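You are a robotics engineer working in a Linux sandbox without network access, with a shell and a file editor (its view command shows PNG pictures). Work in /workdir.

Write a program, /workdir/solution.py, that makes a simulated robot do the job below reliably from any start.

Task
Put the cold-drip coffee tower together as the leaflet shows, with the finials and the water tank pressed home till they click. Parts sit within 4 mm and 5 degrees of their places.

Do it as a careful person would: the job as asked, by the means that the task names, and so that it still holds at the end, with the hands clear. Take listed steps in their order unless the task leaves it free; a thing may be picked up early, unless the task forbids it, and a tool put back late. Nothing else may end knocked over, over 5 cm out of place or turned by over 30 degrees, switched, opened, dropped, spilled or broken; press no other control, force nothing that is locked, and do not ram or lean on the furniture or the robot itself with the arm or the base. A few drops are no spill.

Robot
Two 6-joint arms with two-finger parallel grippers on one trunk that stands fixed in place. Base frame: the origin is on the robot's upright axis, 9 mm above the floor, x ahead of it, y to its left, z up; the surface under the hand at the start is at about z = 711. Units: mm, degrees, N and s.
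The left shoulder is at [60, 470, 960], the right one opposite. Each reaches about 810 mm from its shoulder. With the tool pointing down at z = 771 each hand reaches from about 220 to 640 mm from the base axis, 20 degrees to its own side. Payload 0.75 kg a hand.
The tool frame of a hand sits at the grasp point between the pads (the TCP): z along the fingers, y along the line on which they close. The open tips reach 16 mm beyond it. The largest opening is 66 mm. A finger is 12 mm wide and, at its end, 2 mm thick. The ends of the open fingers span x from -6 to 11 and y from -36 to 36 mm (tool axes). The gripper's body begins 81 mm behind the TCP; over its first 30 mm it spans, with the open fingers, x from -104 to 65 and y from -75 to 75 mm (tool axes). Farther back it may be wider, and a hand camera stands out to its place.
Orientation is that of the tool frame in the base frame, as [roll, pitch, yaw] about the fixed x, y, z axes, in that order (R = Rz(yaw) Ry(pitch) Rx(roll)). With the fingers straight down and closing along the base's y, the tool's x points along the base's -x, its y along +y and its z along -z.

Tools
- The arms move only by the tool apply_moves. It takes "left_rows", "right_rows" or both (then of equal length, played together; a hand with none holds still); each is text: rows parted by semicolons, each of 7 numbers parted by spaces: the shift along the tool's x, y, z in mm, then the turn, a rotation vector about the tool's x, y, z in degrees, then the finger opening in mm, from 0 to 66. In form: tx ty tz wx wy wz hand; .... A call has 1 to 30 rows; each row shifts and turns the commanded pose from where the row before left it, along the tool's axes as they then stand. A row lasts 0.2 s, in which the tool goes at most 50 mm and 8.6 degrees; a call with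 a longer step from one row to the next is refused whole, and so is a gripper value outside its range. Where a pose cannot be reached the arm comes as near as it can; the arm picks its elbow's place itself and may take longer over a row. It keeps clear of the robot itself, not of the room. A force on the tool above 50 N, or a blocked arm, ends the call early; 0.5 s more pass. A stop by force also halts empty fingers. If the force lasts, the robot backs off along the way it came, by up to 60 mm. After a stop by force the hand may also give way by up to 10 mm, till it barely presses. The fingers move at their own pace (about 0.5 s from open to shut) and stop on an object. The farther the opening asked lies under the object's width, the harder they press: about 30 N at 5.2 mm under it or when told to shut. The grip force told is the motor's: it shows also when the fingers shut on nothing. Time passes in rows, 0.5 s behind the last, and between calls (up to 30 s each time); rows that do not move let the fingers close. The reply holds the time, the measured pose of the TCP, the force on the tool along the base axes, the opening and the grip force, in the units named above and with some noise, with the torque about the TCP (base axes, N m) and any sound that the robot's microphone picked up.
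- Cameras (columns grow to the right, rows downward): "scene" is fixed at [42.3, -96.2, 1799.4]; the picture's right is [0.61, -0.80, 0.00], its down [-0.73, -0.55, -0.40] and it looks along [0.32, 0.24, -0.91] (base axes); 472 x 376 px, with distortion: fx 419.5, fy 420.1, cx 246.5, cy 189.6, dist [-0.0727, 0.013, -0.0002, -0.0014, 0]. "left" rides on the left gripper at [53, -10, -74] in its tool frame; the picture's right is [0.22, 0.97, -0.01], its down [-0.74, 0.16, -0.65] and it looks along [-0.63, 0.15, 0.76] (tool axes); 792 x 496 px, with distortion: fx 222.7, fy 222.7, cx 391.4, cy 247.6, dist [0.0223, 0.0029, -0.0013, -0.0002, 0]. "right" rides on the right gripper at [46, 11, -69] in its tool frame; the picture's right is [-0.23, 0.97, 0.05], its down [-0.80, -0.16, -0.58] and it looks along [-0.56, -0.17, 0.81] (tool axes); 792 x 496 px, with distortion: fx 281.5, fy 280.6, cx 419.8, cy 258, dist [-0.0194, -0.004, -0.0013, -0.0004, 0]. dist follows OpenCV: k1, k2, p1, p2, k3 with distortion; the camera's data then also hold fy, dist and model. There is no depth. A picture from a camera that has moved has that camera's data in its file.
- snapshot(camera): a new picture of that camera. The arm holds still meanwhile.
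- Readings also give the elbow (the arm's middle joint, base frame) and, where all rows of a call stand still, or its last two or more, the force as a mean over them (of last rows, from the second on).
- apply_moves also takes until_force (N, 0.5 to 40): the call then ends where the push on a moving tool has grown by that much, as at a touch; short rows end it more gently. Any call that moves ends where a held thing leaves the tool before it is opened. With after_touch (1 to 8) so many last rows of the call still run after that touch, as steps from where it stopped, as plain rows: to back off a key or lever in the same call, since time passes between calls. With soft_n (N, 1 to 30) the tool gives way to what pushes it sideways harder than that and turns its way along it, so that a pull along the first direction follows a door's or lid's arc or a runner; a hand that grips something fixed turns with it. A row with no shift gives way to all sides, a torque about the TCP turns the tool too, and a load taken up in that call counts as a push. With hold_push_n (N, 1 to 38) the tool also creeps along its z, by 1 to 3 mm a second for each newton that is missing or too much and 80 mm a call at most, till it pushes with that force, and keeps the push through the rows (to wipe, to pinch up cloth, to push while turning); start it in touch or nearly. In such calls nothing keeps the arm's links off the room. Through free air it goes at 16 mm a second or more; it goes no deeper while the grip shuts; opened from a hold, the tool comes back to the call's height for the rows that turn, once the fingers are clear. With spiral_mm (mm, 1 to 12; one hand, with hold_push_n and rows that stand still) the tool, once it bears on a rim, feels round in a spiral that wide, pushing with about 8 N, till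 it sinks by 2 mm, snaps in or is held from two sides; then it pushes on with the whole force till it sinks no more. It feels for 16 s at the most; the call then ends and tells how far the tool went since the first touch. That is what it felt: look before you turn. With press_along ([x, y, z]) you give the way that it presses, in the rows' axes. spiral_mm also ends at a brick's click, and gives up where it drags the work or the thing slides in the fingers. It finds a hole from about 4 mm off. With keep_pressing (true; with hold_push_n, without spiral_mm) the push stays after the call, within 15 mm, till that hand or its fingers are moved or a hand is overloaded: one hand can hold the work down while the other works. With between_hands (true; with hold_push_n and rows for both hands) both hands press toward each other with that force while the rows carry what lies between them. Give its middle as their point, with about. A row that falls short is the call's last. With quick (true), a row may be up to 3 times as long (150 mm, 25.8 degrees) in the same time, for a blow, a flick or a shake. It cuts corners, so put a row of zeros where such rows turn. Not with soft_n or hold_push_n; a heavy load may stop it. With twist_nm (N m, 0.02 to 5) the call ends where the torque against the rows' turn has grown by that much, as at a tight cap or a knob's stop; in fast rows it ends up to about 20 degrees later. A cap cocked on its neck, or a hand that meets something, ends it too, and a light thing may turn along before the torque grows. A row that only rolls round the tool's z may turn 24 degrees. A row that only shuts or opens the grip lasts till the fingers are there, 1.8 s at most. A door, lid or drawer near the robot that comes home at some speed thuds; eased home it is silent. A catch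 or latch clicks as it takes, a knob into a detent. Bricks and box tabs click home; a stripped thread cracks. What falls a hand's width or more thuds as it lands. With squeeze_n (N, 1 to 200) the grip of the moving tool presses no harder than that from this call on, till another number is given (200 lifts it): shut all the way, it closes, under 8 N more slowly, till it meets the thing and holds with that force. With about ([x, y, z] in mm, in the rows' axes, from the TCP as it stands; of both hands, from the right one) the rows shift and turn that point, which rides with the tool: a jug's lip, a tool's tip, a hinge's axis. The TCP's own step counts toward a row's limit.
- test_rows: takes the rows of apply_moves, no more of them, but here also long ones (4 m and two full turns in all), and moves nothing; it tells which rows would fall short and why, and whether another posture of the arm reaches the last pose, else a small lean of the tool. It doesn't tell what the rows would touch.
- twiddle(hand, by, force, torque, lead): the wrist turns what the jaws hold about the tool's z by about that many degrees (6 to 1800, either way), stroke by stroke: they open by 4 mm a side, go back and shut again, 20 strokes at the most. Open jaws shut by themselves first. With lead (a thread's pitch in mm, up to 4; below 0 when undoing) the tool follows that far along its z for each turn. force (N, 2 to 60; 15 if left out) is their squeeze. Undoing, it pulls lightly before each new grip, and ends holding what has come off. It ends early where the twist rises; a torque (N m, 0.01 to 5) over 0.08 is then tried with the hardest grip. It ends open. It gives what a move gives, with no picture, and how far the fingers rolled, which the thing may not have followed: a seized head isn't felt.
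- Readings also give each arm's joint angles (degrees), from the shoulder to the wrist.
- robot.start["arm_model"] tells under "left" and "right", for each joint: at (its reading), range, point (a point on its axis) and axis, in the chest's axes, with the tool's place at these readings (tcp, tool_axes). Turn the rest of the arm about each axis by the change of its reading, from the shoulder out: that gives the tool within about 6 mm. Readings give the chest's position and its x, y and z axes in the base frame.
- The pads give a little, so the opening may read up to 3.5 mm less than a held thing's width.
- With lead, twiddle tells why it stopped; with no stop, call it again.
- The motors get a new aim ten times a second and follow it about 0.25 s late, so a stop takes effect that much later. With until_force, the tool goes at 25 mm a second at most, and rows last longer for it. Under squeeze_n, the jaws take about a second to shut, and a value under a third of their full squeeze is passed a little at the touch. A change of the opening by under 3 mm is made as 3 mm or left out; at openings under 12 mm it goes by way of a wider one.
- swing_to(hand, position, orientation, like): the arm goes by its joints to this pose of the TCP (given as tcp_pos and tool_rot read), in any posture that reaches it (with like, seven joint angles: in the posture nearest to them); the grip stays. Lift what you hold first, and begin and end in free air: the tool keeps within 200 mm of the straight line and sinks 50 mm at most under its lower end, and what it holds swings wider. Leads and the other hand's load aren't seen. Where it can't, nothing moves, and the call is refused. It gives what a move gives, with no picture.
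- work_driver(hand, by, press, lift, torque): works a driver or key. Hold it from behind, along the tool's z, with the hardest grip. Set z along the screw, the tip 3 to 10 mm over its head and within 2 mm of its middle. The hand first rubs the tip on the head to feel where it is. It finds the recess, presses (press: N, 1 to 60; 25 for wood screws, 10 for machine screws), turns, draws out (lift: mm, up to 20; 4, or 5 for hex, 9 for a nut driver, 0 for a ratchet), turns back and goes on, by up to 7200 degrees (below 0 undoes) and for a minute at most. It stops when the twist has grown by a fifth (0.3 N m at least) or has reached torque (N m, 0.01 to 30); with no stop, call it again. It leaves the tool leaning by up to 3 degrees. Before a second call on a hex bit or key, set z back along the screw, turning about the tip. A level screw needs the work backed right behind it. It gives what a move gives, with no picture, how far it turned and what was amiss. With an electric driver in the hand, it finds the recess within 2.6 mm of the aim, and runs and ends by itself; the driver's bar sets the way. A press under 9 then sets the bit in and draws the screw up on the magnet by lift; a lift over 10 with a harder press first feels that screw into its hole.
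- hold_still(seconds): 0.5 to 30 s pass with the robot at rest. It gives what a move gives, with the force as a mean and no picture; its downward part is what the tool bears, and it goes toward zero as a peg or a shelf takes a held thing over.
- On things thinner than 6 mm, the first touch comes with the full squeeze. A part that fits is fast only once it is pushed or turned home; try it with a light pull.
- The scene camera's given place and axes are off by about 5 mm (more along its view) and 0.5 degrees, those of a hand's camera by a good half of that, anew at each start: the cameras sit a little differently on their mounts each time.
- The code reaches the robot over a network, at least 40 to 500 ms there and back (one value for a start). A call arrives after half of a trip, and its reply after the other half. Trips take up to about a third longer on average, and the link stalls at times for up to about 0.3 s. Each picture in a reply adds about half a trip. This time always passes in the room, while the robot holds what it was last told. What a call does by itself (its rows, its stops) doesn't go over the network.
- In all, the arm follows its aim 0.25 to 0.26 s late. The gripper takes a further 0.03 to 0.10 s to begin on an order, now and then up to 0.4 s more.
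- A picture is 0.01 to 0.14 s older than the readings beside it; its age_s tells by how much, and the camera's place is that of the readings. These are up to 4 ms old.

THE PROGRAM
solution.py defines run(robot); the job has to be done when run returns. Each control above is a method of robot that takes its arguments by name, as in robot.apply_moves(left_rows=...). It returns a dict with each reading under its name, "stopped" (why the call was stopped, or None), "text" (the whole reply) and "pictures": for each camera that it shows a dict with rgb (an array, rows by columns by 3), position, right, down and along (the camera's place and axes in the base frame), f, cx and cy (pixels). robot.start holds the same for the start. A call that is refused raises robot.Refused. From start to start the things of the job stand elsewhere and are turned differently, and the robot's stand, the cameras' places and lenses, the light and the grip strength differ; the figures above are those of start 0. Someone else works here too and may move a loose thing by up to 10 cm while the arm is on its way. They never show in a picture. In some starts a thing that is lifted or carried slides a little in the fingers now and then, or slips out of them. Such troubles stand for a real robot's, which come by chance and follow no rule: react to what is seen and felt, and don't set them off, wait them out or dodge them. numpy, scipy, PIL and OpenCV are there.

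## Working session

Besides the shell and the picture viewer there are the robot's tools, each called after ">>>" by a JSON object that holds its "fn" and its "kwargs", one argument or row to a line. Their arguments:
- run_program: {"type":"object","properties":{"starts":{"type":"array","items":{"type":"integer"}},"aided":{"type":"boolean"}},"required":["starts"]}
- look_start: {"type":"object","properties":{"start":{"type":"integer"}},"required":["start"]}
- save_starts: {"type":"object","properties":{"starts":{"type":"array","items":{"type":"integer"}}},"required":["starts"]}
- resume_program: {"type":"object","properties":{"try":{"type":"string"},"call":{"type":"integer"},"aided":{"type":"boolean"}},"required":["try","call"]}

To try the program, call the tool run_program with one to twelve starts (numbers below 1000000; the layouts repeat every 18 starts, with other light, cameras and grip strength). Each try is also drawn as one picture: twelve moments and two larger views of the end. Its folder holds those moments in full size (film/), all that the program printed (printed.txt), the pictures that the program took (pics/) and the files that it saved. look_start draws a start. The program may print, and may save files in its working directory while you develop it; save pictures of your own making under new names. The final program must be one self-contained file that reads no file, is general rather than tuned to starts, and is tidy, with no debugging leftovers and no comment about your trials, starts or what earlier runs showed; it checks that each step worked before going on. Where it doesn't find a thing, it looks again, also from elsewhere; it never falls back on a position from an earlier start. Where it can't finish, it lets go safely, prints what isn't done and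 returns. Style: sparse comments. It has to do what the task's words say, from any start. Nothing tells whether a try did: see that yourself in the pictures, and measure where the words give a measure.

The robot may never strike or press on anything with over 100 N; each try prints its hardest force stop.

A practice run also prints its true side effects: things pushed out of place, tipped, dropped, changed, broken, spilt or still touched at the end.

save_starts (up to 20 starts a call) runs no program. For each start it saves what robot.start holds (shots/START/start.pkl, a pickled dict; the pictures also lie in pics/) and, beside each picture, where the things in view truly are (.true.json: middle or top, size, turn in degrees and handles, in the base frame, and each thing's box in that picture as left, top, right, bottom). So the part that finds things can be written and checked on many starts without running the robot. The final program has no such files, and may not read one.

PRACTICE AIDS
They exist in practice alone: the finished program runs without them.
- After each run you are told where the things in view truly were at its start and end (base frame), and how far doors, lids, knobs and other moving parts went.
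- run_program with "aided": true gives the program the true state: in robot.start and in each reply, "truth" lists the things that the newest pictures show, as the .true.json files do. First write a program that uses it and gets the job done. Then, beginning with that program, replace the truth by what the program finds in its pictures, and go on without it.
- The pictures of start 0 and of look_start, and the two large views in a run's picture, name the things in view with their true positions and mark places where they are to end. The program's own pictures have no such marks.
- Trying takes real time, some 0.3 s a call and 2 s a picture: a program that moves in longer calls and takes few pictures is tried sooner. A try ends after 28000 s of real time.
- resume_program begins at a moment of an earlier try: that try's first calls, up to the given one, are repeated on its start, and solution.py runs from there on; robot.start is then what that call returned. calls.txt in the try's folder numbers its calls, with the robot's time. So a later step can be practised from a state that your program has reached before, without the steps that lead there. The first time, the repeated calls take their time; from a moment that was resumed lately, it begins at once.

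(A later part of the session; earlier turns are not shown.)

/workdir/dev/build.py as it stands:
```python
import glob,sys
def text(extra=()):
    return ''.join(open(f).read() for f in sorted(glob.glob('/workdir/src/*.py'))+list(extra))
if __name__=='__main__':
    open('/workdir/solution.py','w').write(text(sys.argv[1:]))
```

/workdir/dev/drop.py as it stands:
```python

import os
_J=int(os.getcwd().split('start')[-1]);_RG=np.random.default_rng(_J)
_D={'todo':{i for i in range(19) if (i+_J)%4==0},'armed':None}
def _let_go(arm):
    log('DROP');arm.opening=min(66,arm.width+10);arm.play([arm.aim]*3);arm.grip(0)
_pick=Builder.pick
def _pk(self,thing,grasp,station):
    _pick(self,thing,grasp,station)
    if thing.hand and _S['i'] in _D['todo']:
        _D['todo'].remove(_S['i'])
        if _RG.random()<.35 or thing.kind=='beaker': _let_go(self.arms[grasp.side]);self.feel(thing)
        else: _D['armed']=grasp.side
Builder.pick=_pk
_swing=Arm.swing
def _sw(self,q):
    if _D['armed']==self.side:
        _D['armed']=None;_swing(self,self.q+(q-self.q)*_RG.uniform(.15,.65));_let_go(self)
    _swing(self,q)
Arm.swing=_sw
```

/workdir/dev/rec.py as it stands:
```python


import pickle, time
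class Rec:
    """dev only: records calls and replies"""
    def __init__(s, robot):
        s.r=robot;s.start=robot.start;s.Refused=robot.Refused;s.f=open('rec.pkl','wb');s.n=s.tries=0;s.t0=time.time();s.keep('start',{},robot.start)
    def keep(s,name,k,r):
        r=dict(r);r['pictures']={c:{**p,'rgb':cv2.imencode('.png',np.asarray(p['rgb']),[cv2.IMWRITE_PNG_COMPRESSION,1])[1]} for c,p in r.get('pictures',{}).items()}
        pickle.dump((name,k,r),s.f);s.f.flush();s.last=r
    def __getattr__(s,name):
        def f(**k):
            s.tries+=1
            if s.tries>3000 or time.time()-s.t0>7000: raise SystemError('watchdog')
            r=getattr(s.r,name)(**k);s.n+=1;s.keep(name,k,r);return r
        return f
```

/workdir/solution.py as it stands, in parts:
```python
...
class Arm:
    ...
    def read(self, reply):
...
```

```bash
cd /workdir/src; cat g_plan.py
```

```text
# ---------------------------------------------------------------- planning

HOME = np.radians([0, -35, 115, 0, 85, 0])
LIMITS = np.radians([[-120, -100, 24, -170, -100, -170], [120, 66, 172, 170, 121, 170]])
# Where the fingers can take each turned part, the usual way first: (height, radius, how far beyond the TCP).
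GRIPS = {"coaster": [(9.3, 30, 12), (6, 30, 10)], "beaker": [(58, 28, 9), (35, 28, 11), (12, 28, 11)],
         "long post": [(105, 10, 10), (113, 10, 12), (85, 10, 11), (55, 10, 11), (24, 10, 12), (141, 4, 12)],
         "cup": [(54, 27, 9), (28, 27, 11)], "sieve": [(36.5, 6.5, 11), (18, 3, 11)], "spreader": [(10, 30, 11), (6, 30, 12)],
         "short post": [(73, 10, 10), (80, 10, 12), (55, 10, 11), (32, 10, 11), (9, 10, 12), (100, 4, 12)],
         "finial": [(9, 9, 11)], "valve": [(39, 16.8, 9), (33, 16.8, 12)],
         "tank": [(61, 28.5, 2), (74, 28.5, 9), (40, 28.5, 9)], "lid": [(21, 8, 11), (7.5, 30, 11), (7.5, 30, 5)]}
# The favourite angle between the fingers and a part's axis, where that isn't 20 degrees.
LEANS = {"coaster": 10, "long post": 30, "sieve": 10, "spreader": 10, "short post": 30, "tank": 60}
# Tilts from which these parts drop back on their foot when they are let go on the table.
TILTS = {"sieve": (20, 35), "lid": (25, 45, 60, 73)}
SHELF_PAD, WALL_GAP = 12.0, 40.0
SIGHT_LINES = np.array([(0, -14, 0), (0, -7, 0), (0, 0, 0), (0, 7, 0), (0, 14, 0), (-20, 0, -15), (-40, 0, -20)])
WORST, DETOUR, LONGEST_PUSH = 30.0, 5.0, 90

Grasp = namedtuple("Grasp", "side pose width pad usual")
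Station = namedtuple("Station", "pose above slide opening q cost")
Option = namedtuple("Option", "cost grasp stations")
Stroke = namedtuple("Stroke", "side start q end shift")


class Trouble(Exception):
    pass


def other(side):
    return HANDS[side == "left"]


def holds(thing):
    """Ways to hold a part: (awkwardness, the tool's axes, the point between the pads, width, pad, whether it's usual)."""
    if thing.kind not in GRIPS:
        outer, bore = POST_CIRCLE / 2 + thing.shape.rounding, thing.shape.bore
        places, leans, favourite = [([0, -(outer + bore) / 2, 6.5], outer - bore, SHELF_PAD)], range(-30, 31, 10), 0
    else:
        places = [(UP * height, 2 * radius, pad) for height, radius, pad in GRIPS[thing.kind]]
        leans, favourite = range(0, 171, 10), LEANS.get(thing.kind, 20)
    for (i, place), lean, roll in itertools.product(enumerate(places), leans, (0, np.pi)):
        cost = ((abs(lean) - favourite) / 25) ** 2 + bool(roll and lean) * (0.5 + abs(lean) / 40)
        yield min(cost, 6 + cost / 6) + 3 * bool(i), tool_rot(np.pi * (lean < 0), abs(lean) * DEG, roll), *place, not i
    for roll in (-np.pi / 2, np.pi / 2) * (thing.kind == "finial"):
        yield 12, tool_rot(0, np.pi / 2, roll), thing.shape.middle, thing.shape.height, 12, False


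def grasps(thing, side, scale):
    """Tool poses in the part's frame; each stands for all its turns about the part's axis."""
    for cost, rot, at, width, pad, usual in holds(thing):
        pose = frame(rot, np.multiply(at, scale) - pad * rot[:, 2])
        if min(solid.distance(unapply(pose, thing.shape.cloud * scale)).min() for solid in PALM) > 8:
            failures = sum(old.side == side and norm(gap(old.pose, pose) * [1, 1, 1, 57, 57, 57]) < 15 for old in thing.failed)
            yield Option(cost + 2 * failures, Grasp(side, pose, width * scale, pad, usual), ())


def spins(thing):
    return [frame(rot_z(a * DEG)) for a in range(0, 360, 15 if thing.kind in GRIPS else 120)]


def landing(world, thing, pose):
    """Where a part comes to rest that is let go on the table in this pose."""
    if lies_flat(world, thing, pose):
        return pose
    slip = unit(pose[:3, 2] * [1, 1, 0]) * (1 - pose[2, 2]) * thing.shape.radius * 0.9
    return frame(None, np.r_[(pose[:3, 3] - slip)[:2], world.table])


def span(width):
    return min(WIDEST, width + 12)


def strain(q):
    """How awkward a posture is for fine work."""
    room = np.minimum(q - LIMITS[0], LIMITS[1] - q) / DEG
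    if room.min() < 0 or abs(q[4]) < 10 * DEG:
        return np.inf
    return (np.exp(-room / 9).sum() * 3 + 6 * np.exp(-(abs(q[4]) / DEG - 10) / 7)
            + 0.25 * q[3] ** 2 + 0.06 * q[5] ** 2)


class Room:
    """What one arm and its load have to keep clear of."""

    def __init__(self, world, side, without=(), other_arm=()):
        self.world, self.side = world, side
        clouds = [world.cloud(thing) for thing in world.things if thing not in without and thing.hand != side]
        far = other(side)
        for q in other_arm:
            clouds += [apply(pose, solid.cloud) for solid, pose in
                       hand_solids(world.tool(far, q), world.arms[far].width) + link_solids(far, q)]
        self.clouds = clouds = clouds + world.shunned
        self.middles = np.array([cloud.mean(0) for cloud in clouds])
        self.extents = np.array([norm(cloud - cloud.mean(0)).max() for cloud in clouds])
        # The table's top, and the wall behind the leaflet.
        self.bounds = np.r_[UP, -world.table][None]
        for leaflet in world.all("leaflet"):
            front = unit(world.pose(leaflet)[:3, 2] * [1, 1, 0])
            self.bounds = np.vstack([self.bounds, np.r_[front, WALL_GAP - (world.cloud(leaflet) @ front).min()]])

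    def distance(self, solid, pose, scale=1.0):
        middle, extent = apply(pose, solid.middle * scale), solid.extent * scale + 45
        own = apply(pose, solid.cloud * scale)
        least = min((own @ self.bounds[:, :3].T + self.bounds[:, 3]).min(), 45)
        if middle[0] - extent < PLATE_EDGE:
            least = min(least, PLATE.distance(own).min())
        for i in np.flatnonzero(norm(self.middles - middle) < self.extents + extent):
            points = self.clouds[i][norm(self.clouds[i] - middle) < extent]
            if len(points):
                least = min(least, solid.distance(unapply(pose, points) / scale).min() * scale)
        return least

    def off_plate(self, q, opening):
        tool = chain(self.side, q)[0]
        if PLATE.distance(tool[:3, 3]) > 280:
            return np.inf
        return min(PLATE.distance(apply(pose, solid.cloud)).min() for solid, pose in hand_solids(tool, opening)) - PLATE_MARGIN

    def clearances(self, q, opening):
        """Free space round the fingers, and round the rest of the arm."""
        solids = hand_solids(self.world.tool(self.side, q), opening) + link_solids(self.side, q)[1:]
        found = [(solid is FINGER[0], self.distance(solid, pose)) for solid, pose in solids]
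        return min(d for tip, d in found if tip), min(self.off_plate(q, opening), *(d for tip, d in found if not tip))

    def clearance(self, q, opening, load=None):
        least = min(self.clearances(q, opening))
        if load:
            shape, local = load
            least = min(least, self.distance(shape, self.world.tool(self.side, q) @ local, self.world.scale))
        return least

    def slide(self, thing, grasp, tool, q):
        """The level shift by which the hand goes in and out round a part that nearly fills it or lies by the plate."""
        back = unit(np.cross(tool[:3, 1], UP))
        back *= np.sign(back[0] if tool[0, 3] < PLATE_EDGE + 110 else back @ (SHOULDER[self.side] - tool[:3, 3]))
        for far in [16 * (grasp.width > WIDEST - 7)] + [30, 45, 60] * (thing.kind in GRIPS):
            column = (self.world.joints(self.side, shifted(tool, far * back + rise * UP), q) for rise in range(0, 120, 20))
            if tool[0, 3] > PLATE_EDGE + 170 or all(self.off_plate(at, span(grasp.width)) > 4 for at in column):
                return far * back
        return None

    def station(self, thing, grasp, pose, bound, sunk):
        """The best way for the hand to stand at a part in this pose, and where above that it is free."""
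        world, side, best = self.world, self.side, None
        leeway = 2.0 if thing.hand == side else 0.0
        overhang = PLATE_EDGE + 30 - apply(pose, thing.shape.cloud * world.scale)[:, 0].min()
        tools = [pose @ spin @ grasp.pose for spin in spins(thing)]
        options = [(tool, world.joints(side, tool, HOME / 2)) for tool in tools if abs(tool[2, 1]) < 0.55 and tool[2, 2] < 0.4]
        for cost, i in sorted((strain(q) + 8 * tool[2, 1] ** 2, i) for i, (tool, q) in enumerate(options)):
            if cost >= bound:
                break
            tool, q = options[i]
            for opening in (span(grasp.width), span(grasp.width - 6)):
                fingers, rest = self.clearances(q, opening)
                if not -3 < fingers < 1.5:
                    break
                cost += 1.5
            slide = self.slide(thing, grasp, tool, q) if fingers + leeway >= 0.5 and rest + leeway >= 4 else None
            if slide is None or slide.any() and min(self.clearances(world.joints(side, shifted(tool, slide), q), opening)) < -leeway:
                continue
            cost += 3 * np.exp(-max(fingers, 0) / 3) + 6 * np.exp(-(rest - 4) / 6) + max(0, norm(slide) - 16) / 15
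            for rise in sunk + np.arange(35, 180, 20):
                above = shifted(tool, [max(overhang, slide[0], 0), 0, rise])
                high = world.joints(side, above, q)
                if cost + strain(high) / 2 >= bound or min(self.clearances(high, opening)) + leeway < 4:
                    break
                if self.clearance(high, opening, (thing.shape, inverse(grasp.pose))) > 24:
                    bound = cost + strain(high) / 2
                    best = Station(tool, above, slide, opening, q, bound)
                    break
        return best

    def route(self, start, goal, opening, load, barred, rng):
        """Postures to swing through, with as wide a margin as there is room for."""
        world, side, stops = self.world, self.side, []
        for q in (start, goal):
            tool = world.tool(side, q)
            for rise, back in ((60, 0), (130, 0), (130, 50), (230, 0), (220, 100), (40, 110), (130, 200)):
                stops.append(world.joints(side, shifted(tool, rise * UP - back * rot_z(q[0])[:, 0]), q))
            stops += [np.r_[q[0], HOME[1:]], np.r_[q[0], HOME[1:3], q[3:]], np.r_[q[0], np.radians([-35, 95, 0, 70, 0])]]
        for margin in (35, 24, 14):
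            stops = [q for q in stops if (q > LIMITS[0]).all() and (q < LIMITS[1]).all()]
            way = self.shortest([start, goal] + stops, opening, load, barred, margin)
            if way:
                return way
            stops += [q + 0.25 * rng.normal(size=6) for q in stops[:20]]
        raise Trouble("the %s arm has no free way" % side)

    def shortest(self, nodes, opening, load, barred, margin):
        """The shortest way from the first posture to the second by way of the others, or None."""
        free = [min(margin, self.clearance(q, opening, load) - 5) for q in nodes[:2]] + [margin] * len(nodes)
        blocked = [any(np.allclose(q, bad, atol=0.03) for bad in barred) for q in nodes]

        def clear(a, b):
            path = np.linspace(nodes[a], nodes[b], int(np.abs(nodes[b] - nodes[a]) @ [20, 20, 15, 8, 8, 4]) + 3)
            track = np.array([chain(self.side, q)[0][:3, 3] for q in path])
            needed = np.minimum(free[a] + 0.1 * norm(track - track[0]), free[b] + 0.1 * norm(track - track[-1]))
            return (track[:, 2].min() > track[[0, -1], 2].min() - 40
                    and all(self.clearance(q, opening, load) >= min(least, margin) for q, least in zip(path, needed)))

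        queue, reached = [(0.0, 0.0, [0])], set()
        while queue:
            _, length, way = heapq.heappop(queue)
            if way[-1] in reached or (len(way) > 1 and not clear(*way[-2:])):
                continue
            if way[-1] == 1:
                return [nodes[i] for i in way[1:]]
            reached.add(way[-1])
            for i, q in enumerate(nodes):
                if not blocked[i] or (i == 1 and len(way) > 1):
                    further = length + 0.5 + np.abs(q - nodes[way[-1]]).max()
                    heapq.heappush(queue, (further + np.abs(nodes[1] - q).max(), further, way + [i]))
        return None


class Planner:
    """Chooses hand, grasp and stations for taking one part to a pose, by way of the table if need be."""

    def __init__(self, world, thing, mat, without=None):
        self.world, self.thing, self.mat = world, thing, mat
        self.rooms = {side: Room(world, side, [thing, without]) for side in HANDS}
        self.bare = [option for side in HANDS for option in grasps(thing, side, world.scale)]

    def best(self, options, pose, sunk=0.0, bound=WORST):
        """The cheapest of the options once it also has to stand at this pose, or None."""
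        found = None
        for cost, grasp, stations in sorted(options, key=lambda option: option.cost):
            station = cost < bound and self.rooms[grasp.side].station(self.thing, grasp, pose, bound - cost, sunk)
            if station:
                bound = cost + station.cost
                found = Option(bound, grasp, stations + (station,))
        return found

    def every(self, pose, sunk=0.0):
        """The options that can stand at this pose; unusual ones only if there are few others."""
        found = []
        for usual in (True, False):
            if len(found) < 6:
                found += filter(None, (self.best([option], pose, sunk) for option in self.bare if option.grasp.usual == usual))
        return found

    def effort(self):
        option = self.best(self.bare, self.world.pose(self.thing))
        return option.cost if option else 2 * WORST

    def starts(self):
        thing = self.thing
        if thing.hand:
            return [Option(0.0, thing.grasp._replace(pose=inverse(self.world.local(thing))), ())]
        return self.every(self.world.pose(thing))

    def spots(self, mat):
        """Poses in which the part could wait on the table."""
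        world, shape, scale = self.world, self.thing.shape, self.world.scale
        taken = np.vstack([world.cloud(thing) for thing in world.things if thing is not self.thing])
        free = cKDTree(taken[:, :2]).query(mat[:, :2])[0] - shape.extent * scale
        reach = np.array([norm((mat - SHOULDER[side])[:, :2]) for side in HANDS])
        places = []
        for awkward in [reach.max(0)] * 5 + list(np.abs(reach - 450)):
            score = awkward - 2 * np.minimum(free, 60) + 1e4 * (free < 6)
            places.append(mat[np.argmin(score + sum(1e3 * (norm(mat - place) < 70) for place in places))])
        now = self.thing.lean
        ways = [(lean, period) for lean, _, period in shape.rests()
                if (shape.stands if not lean else 85 * DEG < lean < max(now, np.pi / 2) + 0.1 or abs(lean - now) < 0.1)]
        ways += [(tilt * DEG, 2 * np.pi) for tilt in TILTS.get(self.thing.kind, ()) if now > 0.5]
        for (lean, period), place in itertools.product(sorted(ways), places * bool(free.max() >= 6)):
            for angle in np.arange(0, period + 1e-6 * (not period), 45 * DEG):
                rot = rot_z(angle) @ rot_y(lean)
                yield frame(rot, np.r_[(place - rot @ shape.middle * scale)[:2], world.table + shape.depth(lean) * scale])

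    def park(self):
        """The option for setting the part down well away from the tower, and the spot."""
        away = norm((self.mat - self.world.pose(self.world.all("base")[0])[:3, 3])[:, :2]) > 200 + self.thing.shape.extent
        starts = self.starts()
        found = [(self.best(starts, spot), spot) for spot in self.spots(self.mat[away])]
        found = [(option, spot) for option, spot in found if option]
        if not found:
            raise Trouble("there is no room to put the %s down" % self.thing.kind)
        return min(found, key=lambda entry: entry[0].cost - 10 * entry[1][2, 2])

    def plan(self, goal, sunk, rng):
        """The option to carry out next, and the spot on the table where it ends, unless it ends at the goal."""
        starts = self.starts()
        chosen, via = self.best(starts, goal, sunk), None
        bound = chosen.cost - DETOUR if chosen else 2 * WORST
        if bound > DETOUR:
            ends, spots = self.every(goal, sunk), list(self.spots(self.mat))
            least = min([option.cost for option in ends] + [bound])
            for spot in spots:
                first = self.best(starts, spot, 0, bound - least)
                second = first and self.best(ends, landing(self.world, self.thing, spot), 0, bound - first.cost)
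                if second:
                    chosen, via, bound = first, spot, first.cost + second.cost
            for spot in sorted(spots, key=lambda spot: 0.1 * rng.random() - spot[2, 2]):
                if ends and not chosen:
                    chosen, via = self.best(starts, spot), spot
        if not chosen:
            raise Trouble("no hand can bring the %s to its place" % self.thing.kind)
        return chosen, via

    def pusher(self, point, way):
        """The best way for shut fingers to come down behind a point and push on: (side, pose, posture, free length)."""
        world, options, best = self.world, [], (None, None, None, 0)
        for side, heading, tilt, roll in itertools.product(HANDS, range(0, 360, 30), (5, 25, 42), range(0, 360, 90)):
            rot = tool_rot(heading * DEG, tilt * DEG, roll * DEG)
            tool = frame(rot, point - 16 * rot[:, 2])
            options.append((strain(world.joints(side, tool, HOME / 2)) + tilt / 20, len(options), side, tool))
        rooms = {side: Room(world, side) for side in HANDS}
        for (cost, _, side, tool), back in itertools.product(sorted(options), (12, 28)):
            if cost > WORST or best[3] == LONGEST_PUSH:
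                break
            start, q = shifted(tool, -back * way), world.joints(side, tool, HOME / 2)

            def free(room, by):
                return np.greater(room.clearances(world.joints(side, shifted(start, by), q), 0), (0.5, 4)).all()

            if all(free(rooms[side], rise * UP) for rise in range(0, 81, 20)):
                lengths = range(0, LONGEST_PUSH + 1, 15)
                far = max(itertools.takewhile(lambda far: free(self.rooms[side], (far + back - 6) * way), lengths), default=0)
                best = max(best, (side, start, q, far), key=lambda option: option[3])
        return best

    def stroke(self):
        """The straight push that leaves the part easiest to take, or None."""
        world, shape = self.world, self.thing.shape
        pose, cloud, others = world.pose(self.thing), world.cloud(self.thing), np.vstack(self.rooms["left"].clouds)
        middle, best, bound = cloud.mean(0), None, WORST
        for angle in bearing(pose[:3, 2]) + np.radians(np.arange(0, 360, 30)):
            way, along = rot_z(angle)[:, 0], (cloud - middle) @ rot_z(angle)
            gaps = [shape.distance(unapply(shifted(pose, far * way), others) / world.scale).min() for far in range(0, LONGEST_PUSH + 1, 5)]
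            room = 5 * len(list(itertools.takewhile(lambda free: free > min(gaps[0], 4) - 1.5, gaps[1:])))
            rear = along[np.argmin(along[:, 0] + 3 * np.abs(along[:, 1]))]
            point = np.r_[(middle + rear[0] * way)[:2], max(middle[2] + rear[2] - 8, cloud[:, 2].min() + 4.5).clip(0, cloud[:, 2].min() + 20)]
            side, start, q, reach = self.pusher(point, way) if room >= 30 else (None, None, None, 0)
            for far in range(30, min(room, reach) + 1, 30):
                after = self.best(self.bare, shifted(pose, far * way), 0, bound - far / 30)
                if after:
                    bound, best = after.cost + far / 30, Stroke(side, start, q, point + (far - 6) * way, far * way)
        return best


def viewpoint(world, side, target, other_arm, steep, load):
    """A posture from which this hand's camera has a near and free view of a point, or None."""
    room, far, options = Room(world, side, other_arm=other_arm), other(side), []
    poses = {thing: world.pose(thing) for thing in world.things if not thing.hand}
    solids = hand_solids(world.tool(far, other_arm[-1]), world.arms[far].width) + [(PLATE, np.eye(4))]
    for distance, height, swerve in itertools.product((190, 240, 300, 380), (20, 32, 45, 60), range(-60, 61, 20)):
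        heading = bearing(target - SHOULDER[side]) + swerve * DEG
        ray = rot_z(heading) @ rot_y(height * DEG)[:, 0]
        eye, rot = target - distance * ray, tool_rot(heading, (72 - height) * DEG)
        q = world.joints(side, frame(rot, eye - rot @ world.mount(side)[:3, 3]), HOME)
        if (q > LIMITS[0] + 0.05).all() and (q < LIMITS[1] - 0.05).all() and abs(q[4]) > 8 * DEG:
            points = target - 25 * ray + SIGHT_LINES @ rot_z(heading).T
            hidden = world.hidden(points, eye, poses)
            for solid, pose in solids:
                hidden |= solid.depth(unapply(pose, eye), unit(points - eye) @ pose[:3, :3], 5) < distance
            options.append((distance / 100 + abs(height - steep) / 25 + abs(swerve) / 80 + 5 * hidden.mean(), len(options), q))
    return next((q for _, _, q in sorted(options) if room.clearance(q, WIDEST, load) > 40), None)
```

```bash
cd /workdir; python3 dev/build.py dev/rec.py dev/e2.py dev/drop.py && python3 -c "import ast;ast.parse(open('solution.py').read())"; wc -l solution.py
```

```text
2358 solution.py
```

>>> {"fn": "run_program", "kwargs": {
  "starts": [37,38,40,43,44,47,49,50],
  "aided": true
}}

```text
start 37: the program ran to its end; ended at 1810 s after 1141 calls; force stops 0; side effects: none; picture: runs/026_start37/film.png
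truly, at the start (base frame, mm): tower base middle [411.0, 17.0, 732.0], turned -88.0 degrees; cork coaster middle [404.0, -382.0, 725.0], turned -139.0 degrees; coffee beaker middle [334.0, 333.0, 755.0], turned -111.0 degrees; long tower post middle [570.0, 254.0, 804.0], turned -101.0 degrees; short tower post middle [456.0, 185.0, 784.0], turned -82.0 degrees; long tower post middle [561.0, 203.0, 804.0], turned -101.0 degrees; short tower post middle [472.0, 220.0, 784.0], turned -101.0 degrees; long tower post middle [551.0, 152.0, 804.0], turned -101.0 degrees; short tower post middle [482.0, 271.0, 784.0], turned -101.0 degrees; filter shelf middle [403.0, -240.0, 724.0], turned -115.0 degrees; valve shelf middle [249.0, -175.0, 724.0], turned -87.0 degrees; grounds cup middle [264.0, 90.0, 752.0], turned 18.0 degrees; steel sieve middle [345.0, 177.0, 741.0], turned 21.0 degrees; drip spreader middle [523.0, -246.0, 728.0], turned 78.0 degrees; drip valve middle [320.0, 410.0, 743.0], turned -168.0 degrees; tank lid middle [282.0, -368.0, 733.0], turned 81.0 degrees
truly, at the end (base frame, mm): tower base middle [411.0, 18.0, 732.0], turned -88.0 degrees; cork coaster middle [412.0, 18.0, 747.0], turned 163.0 degrees; coffee beaker middle [412.0, 19.0, 789.0], turned 146.0 degrees; long tower post middle [379.0, 71.0, 802.0], turned -158.0 degrees; short tower post middle [474.0, 19.0, 912.0], turned -141.0 degrees; long tower post middle [382.0, -37.0, 802.0], turned -146.0 degrees; short tower post middle [382.0, -37.0, 912.0], turned 171.0 degrees; long tower post middle [474.0, 19.0, 802.0], turned -145.0 degrees; short tower post middle [379.0, 71.0, 912.0], turned -101.0 degrees; filter shelf middle [404.0, 3.0, 852.0], turned 151.0 degrees; valve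 shelf middle [405.0, 4.0, 950.0], turned 152.0 degrees; grounds cup middle [411.0, 18.0, 872.0], turned 80.0 degrees; drip spreader middle [411.0, 18.0, 907.0], turned 49.0 degrees; drip valve middle [320.0, 410.0, 743.0], turned -168.0 degrees; tank lid middle [282.0, -368.0, 733.0], turned 81.0 degrees; brass finial middle [518.0, 40.0, 728.0], turned 64.0 degrees
15 the finial does not go into its place
['a finial is not in place', 'a valve is not in place'] cpu 277 mem 289

start 38: the program ran to its end; ended at 1726 s after 890 calls; force stops 0; side effects: none; picture: runs/026_start38/film.png
truly, at the start (base frame, mm): tower base middle [342.0, -108.0, 736.0], turned -114.0 degrees; cork coaster middle [350.0, -455.0, 729.0], turned -115.0 degrees; coffee beaker middle [542.0, -144.0, 760.0], turned -135.0 degrees; long tower post middle [519.0, 162.0, 809.0], turned -99.0 degrees; short tower post middle [414.0, 72.0, 789.0], turned -99.0 degrees; long tower post middle [511.0, 110.0, 809.0], turned -99.0 degrees; short tower post middle [411.0, 114.0, 789.0], turned -95.0 degrees; long tower post middle [503.0, 58.0, 809.0], turned -99.0 degrees; short tower post middle [429.0, 163.0, 789.0], turned -110.0 degrees; filter shelf middle [375.0, -315.0, 728.0], turned 93.0 degrees; valve shelf middle [232.0, -321.0, 728.0], turned -98.0 degrees; grounds cup middle [286.0, 51.0, 757.0], turned 33.0 degrees; steel sieve middle [301.0, 231.0, 745.0], turned 113.0 degrees; drip spreader middle [212.0, -490.0, 732.0], turned -4.0 degrees; drip valve middle [441.0, 218.0, 748.0], turned -79.0 degrees; tank lid middle [538.0, -516.0, 738.0], turned 111.0 degrees
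truly, at the end (base frame, mm): tower base middle [342.0, -108.0, 736.0], turned -114.0 degrees; cork coaster middle [342.0, -108.0, 752.0], turned -20.0 degrees; coffee beaker middle [341.0, -108.0, 794.0], turned -84.0 degrees; long tower post middle [291.0, -144.0, 807.0], turned -109.0 degrees; short tower post middle [414.0, 72.0, 789.0], turned -99.0 degrees; long tower post middle [399.0, -134.0, 807.0], turned -136.0 degrees; short tower post middle [411.0, 114.0, 789.0], turned -95.0 degrees; long tower post middle [640.0, 49.0, 734.0], turned 164.0 degrees; short tower post middle [429.0, 163.0, 789.0], turned -110.0 degrees; filter shelf middle [375.0, -315.0, 728.0], turned 93.0 degrees; valve shelf middle [232.0, -321.0, 728.0], turned -98.0 degrees; grounds cup middle [286.0, 51.0, 757.0], turned 33.0 degrees; steel sieve middle [301.0, 231.0, 745.0], turned 113.0 degrees; drip spreader middle [212.0, -490.0, 732.0], turned -4.0 degrees; drip valve middle [441.0, 218.0, 748.0], turned -79.0 degrees; tank lid middle [538.0, -516.0, 738.0], turned 111.0 degrees
4 the long post does not go into its place
['a long post is not in place', 'a filter shelf is not in place'] cpu 354 mem 345

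start 40: the program ran to its end; ended at 1715 s after 1186 calls; force stops 0; side effects: none; picture: runs/026_start40/film.png
truly, at the start (base frame, mm): tower base middle [401.0, 112.0, 741.0], turned 79.0 degrees; cork coaster middle [210.0, -237.0, 734.0], turned -117.0 degrees; coffee beaker middle [229.0, 483.0, 765.0], turned -19.0 degrees; long tower post middle [505.0, 374.0, 814.0], turned -95.0 degrees; short tower post middle [405.0, 277.0, 794.0], turned -95.0 degrees; long tower post middle [500.0, 321.0, 814.0], turned -95.0 degrees; short tower post middle [411.0, 345.0, 794.0], turned -112.0 degrees; long tower post middle [495.0, 268.0, 814.0], turned -95.0 degrees; short tower post middle [419.0, 395.0, 794.0], turned -101.0 degrees; filter shelf middle [257.0, -53.0, 733.0], turned -18.0 degrees; valve shelf middle [399.0, -98.0, 733.0], turned 37.0 degrees; grounds cup middle [331.0, 364.0, 762.0], turned 139.0 degrees; steel sieve middle [261.0, 175.0, 750.0], turned -15.0 degrees; drip spreader middle [381.0, -267.0, 737.0], turned -115.0 degrees; drip valve middle [455.0, 588.0, 753.0], turned 56.0 degrees; tank lid middle [638.0, -222.0, 742.0], turned -147.0 degrees
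truly, at the end (base frame, mm): tower base middle [401.0, 111.0, 741.0], turned 79.0 degrees; cork coaster middle [401.0, 111.0, 757.0], turned 127.0 degrees; coffee beaker middle [402.0, 110.0, 799.0], turned -165.0 degrees; long tower post middle [339.0, 123.0, 812.0], turned 144.0 degrees; short tower post middle [422.0, 52.0, 924.0], turned -166.0 degrees; long tower post middle [442.0, 159.0, 812.0], turned 165.0 degrees; short tower post middle [442.0, 159.0, 924.0], turned 148.0 degrees; long tower post middle [422.0, 52.0, 812.0], turned 179.0 degrees; short tower post middle [339.0, 123.0, 924.0], turned 139.0 degrees; filter shelf middle [386.0, 113.0, 862.0], turned 79.0 degrees; valve shelf middle [386.0, 113.0, 962.0], turned 79.0 degrees; grounds cup middle [401.0, 111.0, 883.0], turned 68.0 degrees; drip spreader middle [402.0, 111.0, 919.0], turned -95.0 degrees; drip valve middle [402.0, 110.0, 965.0], turned -37.0 degrees; tank lid middle [402.0, 110.0, 1070.0], turned -70.0 degrees; brass finial middle [339.0, 123.0, 977.0], turned -35.0 degrees
[] cpu 225 mem 354

start 43: the simulator could not run this start; take another

start 44: the program ran to its end; ended at 1733 s after 1122 calls; force stops 0; side effects: none; picture: runs/026_start44/film.png
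truly, at the start (base frame, mm): tower base middle [337.0, -19.0, 726.0], turned -101.0 degrees; cork coaster middle [468.0, -399.0, 720.0], turned -109.0 degrees; coffee beaker middle [281.0, 181.0, 750.0], turned -166.0 degrees; long tower post middle [459.0, 248.0, 798.0], turned -84.0 degrees; short tower post middle [381.0, 135.0, 779.0], turned -84.0 degrees; long tower post middle [464.0, 197.0, 798.0], turned -84.0 degrees; short tower post middle [367.0, 173.0, 779.0], turned -87.0 degrees; long tower post middle [470.0, 145.0, 798.0], turned -84.0 degrees; short tower post middle [361.0, 225.0, 779.0], turned -85.0 degrees; filter shelf middle [456.0, -239.0, 719.0], turned -65.0 degrees; valve shelf middle [315.0, -287.0, 719.0], turned 114.0 degrees; grounds cup middle [389.0, 411.0, 747.0], turned -74.0 degrees; steel sieve middle [563.0, -354.0, 735.0], turned -24.0 degrees; drip spreader middle [383.0, -477.0, 722.0], turned 51.0 degrees; drip valve middle [674.0, 271.0, 738.0], turned 79.0 degrees; tank lid middle [531.0, 55.0, 728.0], turned -146.0 degrees
truly, at the end (base frame, mm): tower base middle [337.0, -19.0, 726.0], turned -101.0 degrees; short tower post middle [297.0, -66.0, 906.0], turned 168.0 degrees; filter shelf middle [353.0, -22.0, 846.0], turned -101.0 degrees; valve shelf middle [328.0, -31.0, 944.0], turned 139.0 degrees; drip spreader middle [338.0, -20.0, 901.0], turned -164.0 degrees; drip valve middle [626.0, 177.0, 738.0], turned 67.0 degrees; tank lid middle [531.0, 55.0, 728.0], turned -146.0 degrees; brass finial middle [398.0, -31.0, 958.0], turned -80.0 degrees; brass finial middle [318.0, 39.0, 959.0], turned 126.0 degrees; brass finial middle [297.0, -66.0, 958.0], turned 94.0 degrees; water tank middle [579.0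, 418.0, 743.0], turned 11.0 degrees
16 crash

start 47: the program ran to its end; ended at 2130 s after 1355 calls; force stops 0; side effects: none; picture: runs/026_start47/film.png
truly, at the start (base frame, mm): tower base middle [350.0, 73.0, 735.0], turned 169.0 degrees; cork coaster middle [306.0, -261.0, 729.0], turned 98.0 degrees; coffee beaker middle [477.0, 598.0, 758.0], turned 92.0 degrees; long tower post middle [492.0, 355.0, 804.0], turned -88.0 degrees; short tower post middle [409.0, 268.0, 786.0], turned -93.0 degrees; long tower post middle [493.0, 305.0, 804.0], turned -88.0 degrees; short tower post middle [390.0, 313.0, 786.0], turned -102.0 degrees; long tower post middle [495.0, 255.0, 804.0], turned -88.0 degrees; short tower post middle [385.0, 366.0, 786.0], turned -97.0 degrees; filter shelf middle [418.0, -169.0, 728.0], turned -71.0 degrees; valve shelf middle [264.0, -99.0, 728.0], turned -98.0 degrees; grounds cup middle [257.0, 466.0, 755.0], turned 42.0 degrees; steel sieve middle [306.0, 227.0, 744.0], turned 29.0 degrees; drip spreader middle [377.0, -370.0, 732.0], turned -37.0 degrees; drip valve middle [660.0, 354.0, 746.0], turned 6.0 degrees; tank lid middle [597.0, -203.0, 737.0], turned 60.0 degrees
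truly, at the end (base frame, mm): tower base middle [351.0, 73.0, 735.0], turned 169.0 degrees; cork coaster middle [351.0, 74.0, 750.0], turned -33.0 degrees; coffee beaker middle [351.0, 73.0, 791.0], turned 130.0 degrees; long tower post middle [306.0, 112.0, 802.0], turned -131.0 degrees; short tower post middle [306.0, 112.0, 907.0], turned -177.0 degrees; long tower post middle [407.0, 92.0, 802.0], turned 155.0 degrees; short tower post middle [339.0, 15.0, 907.0], turned 142.0 degrees; long tower post middle [339.0, 15.0, 802.0], turned 169.0 degrees; filter shelf middle [348.0, 59.0, 850.0], turned 169.0 degrees; valve shelf middle [348.0, 59.0, 943.0], turned 169.0 degrees; grounds cup middle [351.0, 73.0, 869.0], turned -120.0 degrees; drip valve middle [351.0, 74.0, 946.0], turned -46.0 degrees; tank lid middle [351.0, 73.0, 1045.0], turned 138.0 degrees; brass finial middle [339.0, 15.0, 958.0], turned -26.0 degrees; brass finial middle [306.0, 112.0, 957.0], turned 96.0 degrees; brass finial middle [407.0, 92.0, 957.0], turned 117.0 degrees
[] cpu 259 mem 324

start 49: the program ran to its end; ended at 840 s after 534 calls; force stops 0; side effects: none; picture: runs/026_start49/film.png
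truly, at the start (base frame, mm): tower base middle [366.0, -53.0, 739.0], turned -85.0 degrees; cork coaster middle [245.0, -441.0, 733.0], turned -88.0 degrees; coffee beaker middle [554.0, 247.0, 765.0], turned 129.0 degrees; long tower post middle [486.0, 223.0, 816.0], turned -91.0 degrees; short tower post middle [385.0, 121.0, 796.0], turned -78.0 degrees; long tower post middle [486.0, 167.0, 816.0], turned -91.0 degrees; short tower post middle [396.0, 182.0, 796.0], turned -101.0 degrees; long tower post middle [485.0, 112.0, 816.0], turned -91.0 degrees; short tower post middle [396.0, 224.0, 796.0], turned -91.0 degrees; filter shelf middle [241.0, -226.0, 731.0], turned 123.0 degrees; valve shelf middle [413.0, -216.0, 731.0], turned 46.0 degrees; grounds cup middle [228.0, 231.0, 761.0], turned -85.0 degrees; steel sieve middle [309.0, 369.0, 749.0], turned -22.0 degrees; drip spreader middle [436.0, -380.0, 735.0], turned -172.0 degrees; drip valve middle [205.0, 321.0, 752.0], turned -28.0 degrees; tank lid middle [535.0, -474.0, 741.0], turned 24.0 degrees
truly, at the end (base frame, mm): tower base middle [366.0, -53.0, 739.0], turned -85.0 degrees; cork coaster middle [366.0, -53.0, 756.0], turned -144.0 degrees; coffee beaker middle [367.0, -53.0, 801.0], turned 164.0 degrees; long tower post middle [432.0, -48.0, 814.0], turned -53.0 degrees; short tower post middle [385.0, 121.0, 796.0], turned -78.0 degrees; long tower post middle [431.0, 206.0, 754.0], turned -142.0 degrees; short tower post middle [396.0, 182.0, 796.0], turned -101.0 degrees; long tower post middle [338.0, -113.0, 814.0], turned -174.0 degrees; short tower post middle [396.0, 223.0, 796.0], turned -94.0 degrees; filter shelf middle [241.0, -226.0, 731.0], turned 123.0 degrees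; valve shelf middle [413.0, -216.0, 731.0], turned 46.0 degrees; grounds cup middle [228.0, 231.0, 761.0], turned -85.0 degrees; steel sieve middle [309.0, 369.0, 749.0], turned -22.0 degrees; drip spreader middle [436.0, -380.0, 735.0], turned -172.0 degrees; drip valve middle [205.0, 321.0, 752.0], turned -28.0 degrees; tank lid middle [535.0, -474.0, 741.0], turned 24.0 degrees
4 the long post is nowhere in sight
['a long post is not in place', 'a filter shelf is not in place'] cpu 210 mem 343

start 50: the program ran to its end; ended at 1538 s after 1042 calls; force stops 0; side effects: none; picture: runs/026_start50/film.png
truly, at the start (base frame, mm): tower base middle [338.0, -3.0, 727.0], turned -94.0 degrees; cork coaster middle [255.0, -364.0, 720.0], turned -103.0 degrees; coffee beaker middle [209.0, 366.0, 751.0], turned -159.0 degrees; long tower post middle [442.0, 290.0, 801.0], turned -83.0 degrees; short tower post middle [361.0, 186.0, 781.0], turned -80.0 degrees; long tower post middle [449.0, 237.0, 801.0], turned -83.0 degrees; short tower post middle [368.0, 236.0, 781.0], turned -87.0 degrees; long tower post middle [456.0, 183.0, 801.0], turned -83.0 degrees; short tower post middle [353.0, 279.0, 781.0], turned -83.0 degrees; filter shelf middle [430.0, -167.0, 719.0], turned -93.0 degrees; valve shelf middle [248.0, -169.0, 719.0], turned -83.0 degrees; grounds cup middle [232.0, 278.0, 748.0], turned 166.0 degrees; steel sieve middle [529.0, 355.0, 736.0], turned 125.0 degrees; drip spreader middle [588.0, -181.0, 723.0], turned 172.0 degrees; drip valve middle [255.0, 164.0, 739.0], turned -55.0 degrees; tank lid middle [585.0, -331.0, 728.0], turned 156.0 degrees
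truly, at the end (base frame, mm): tower base middle [338.0, -3.0, 727.0], turned -94.0 degrees; cork coaster middle [338.0, -2.0, 743.0], turned -165.0 degrees; coffee beaker middle [340.0, -1.0, 786.0], turned -102.0 degrees; long tower post middle [303.0, -57.0, 799.0], turned -177.0 degrees; short tower post middle [302.0, -57.0, 913.0], turned -143.0 degrees; long tower post middle [402.0, -7.0, 799.0], turned -175.0 degrees; short tower post middle [373.0, 316.0, 739.0], turned -176.0 degrees; long tower post middle [310.0, 55.0, 799.0], turned 175.0 degrees; short tower post middle [402.0, -8.0, 913.0], turned 168.0 degrees; filter shelf middle [355.0, -4.0, 851.0], turned -93.0 degrees; valve shelf middle [248.0, -169.0, 719.0], turned -83.0 degrees; grounds cup middle [338.0, -4.0, 871.0], turned 38.0 degrees; drip spreader middle [339.0, -3.0, 908.0], turned -146.0 degrees; drip valve middle [220.0, 151.0, 731.0], turned -68.0 degrees; tank lid middle [585.0, -331.0, 728.0], turned 156.0 degrees; brass finial middle [543.0, -73.0, 723.0], turned -76.0 degrees
11 crash
```

```bash
cd /workdir; python3 dev/ev.py 026; for s in 44 50; do tail -22 runs/026_start$s/log.txt | cut -c1-170; done
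```

```text
026_37 206 DROP | 210 LOST long post* | 329 peck long | 446 DROP | 448 LOST sieve* | 657 DROP | 660 LOST short post* | 834 peck finial | 904 DROP | 908 LOST finial* | 954 T:no hand can bring finial t | 954 LOST finial | 968 T:no hand can bring finial t | 968 LOST finial | 982 T:no hand can bring finial t | 982 LOST finial | 996 T:no hand can bring finial t | 996 LOST finial | 1010 T:no hand can bring finial t | 1010 LOST finial | 1024 T:no hand can bring finial t | 1024 LOST finial | 1038 T:no hand can bring finial t | 1038 LOST finial ...
026_38 166 DROP | 170 LOST long post* | 212 false long | 380 T:no hand can bring long pos | 380 LOST long post | 409 T:no hand can bring long pos | 409 LOST long post | 428 false long | 450 stray tank | 459 T:no hand can bring long pos | 459 LOST long post | 472 false long | 506 T:no hand can bring long pos | 506 LOST long post | 536 T:no hand can bring long pos | 536 LOST long post | 553 false long | 585 T:no hand can bring long pos | 585 PUSH | 602 LOST long post | 630 T:no hand can bring long pos | 630 LOST long post | 660 T:no hand can bring long pos | 660 LOST long post ...
026_40 96 DROP | 99 LOST coaster* | 200 peck beaker | 305 DROP | 308 LOST long post* | 384 peck long | 550 DROP | 553 LOST spreader* | 768 DROP | 771 LOST valve shelf* | 1038 DROP | 1041 LOST valve* 
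026_44 95 DROP | 97 LOST coaster* | 282 DROP | 284 LOST long post* | 344 peck long | 505 DROP | 508 LOST spreader* | 712 DROP | 714 LOST valve shelf* | 980 DROP | 984 LOST valve* | 1080 false valve | 1085 STOPx8 | 1105 LOST valve | 1111 STOP 
026_47 128 DROP | 130 LOST beaker* | 317 DROP | 320 LOST filter shelf* | 387 peck filterS | 536 DROP | 538 LOST short post* | 746 peck valveSx2 | 779 DROP | 783 LOST finial* | 955 T:no hand can bring finial t | 955 PUSH | 980 LOST finial | 1028 T:no hand can bring finial t | 1028 PUSH | 1055 LOST finial | 1169 LOST valve* | 1237 DROP | 1239 LOST tank* 
026_49 81 LOST beaker | 179 peck beaker | 246 DROP | 249 LOST long post* | 291 false longx5 | 530 T:long post is nowhere in si 
026_50 168 DROP | 171 LOST long post* | 287 T:no hand can bring long pos | 287 PUSH | 321 LOST long post | 352 T:no hand can bring long pos | 352 PUSH | 373 LOST long post | 513 DROP | 516 LOST cup* | 536 false valve | 536 stray valve | 594 false short | 594 stray shortx2 | 634 LOST cup* | 725 LOST sieve* | 831 LOST short post | 864 false short | 994 LOST short post* | 999 refound | 1028 T:no hand can bring short po | 1028 LOST short post | 1031 STOPx4 
    ~~~~~~~~~^^^
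  File "solution.py", line 2357, in _sw
    _swing(self,q)
    ~~~~~~^^^^^^^^
  File "solution.py", line 592, in swing
    self.follow(self.line_to(q), keep=0.7)
    ~~~~~~~~~~~^^^^^^^^^^^^^^^^^^^^^^^^^^^
  File "solution.py", line 615, in follow
    self.play(aims + aims[-1:])
    ~~~~~~~~~^^^^^^^^^^^^^^^^^^
  File "solution.py", line 601, in play
    self.read(self.robot.apply_moves(**{self.side + "_rows": ";".join(rows)}, **options))
              ~~~~~~~~~~~~~~~~~~~~~~^^^^^^^^^^^^^^^^^^^^^^^^^^^^^^^^^^^^^^^^^^^^^^^^^^^^
  File "solution.py", line 2280, in f
    r=getattr(s.r,name)(**k);s.n+=1;s.keep(name,k,r);return r
           ~~~~~~~~~~~~^^
Refused: row 1 steps farther than a row can; nothing moved

  File "solution.py", line 2230, in build
    self.recover(*lost.args)
    ~~~~~~~~~~~~^^^^^^^^^^^^
  File "solution.py", line 2179, in recover
    elif not self.seek(thing.kind, middle) and thing.kind in FIXTURES:
             ~~~~~~~~~^^^^^^^^^^^^^^^^^^^^
  File "solution.py", line 1778, in seek
    found = self.take_stock([kind] + [thing.kind for thing in strays], views, region, least, True)
  File "solution.py", line 1673, in take_stock
    for kind, pose in identify(world, kinds, views, region, self.rng, least, any_way):
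                      ~~~~~~~~^^^^^^^^^^^^^^^^^^^^^^^^^^^^^^^^^^^^^^^^^^^^^^^^^^^^^^^
  File "solution.py", line 1168, in identify
    for pose in candidates(world, kind, rest, views, region, rng, propped)]
                ~~~~~~~~~~^^^^^^^^^^^^^^^^^^^^^^^^^^^^^^^^^^^^^^^^^^^^^^^^
  File "solution.py", line 1118, in candidates
    rows = rows[np.argsort(-rate(world, shape, *way.poses(rows), views, 5 if way.period else 3, 4))[:1500]]
                            ~~~~^^^^^^^^^^^^^^^^^^^^^^^^^^^^^^^^^^^^^^^^^^^^^^^^^^^^^^^^^^^^^^^^^^
  File "solution.py", line 1021, in rate
    support, weight = sum(evidence(view, shape, world.scale, rots, places, blur, every) for view in views)
    ^^^^^^^^^^^^^^^
TypeError: cannot unpack non-iterable int object
```

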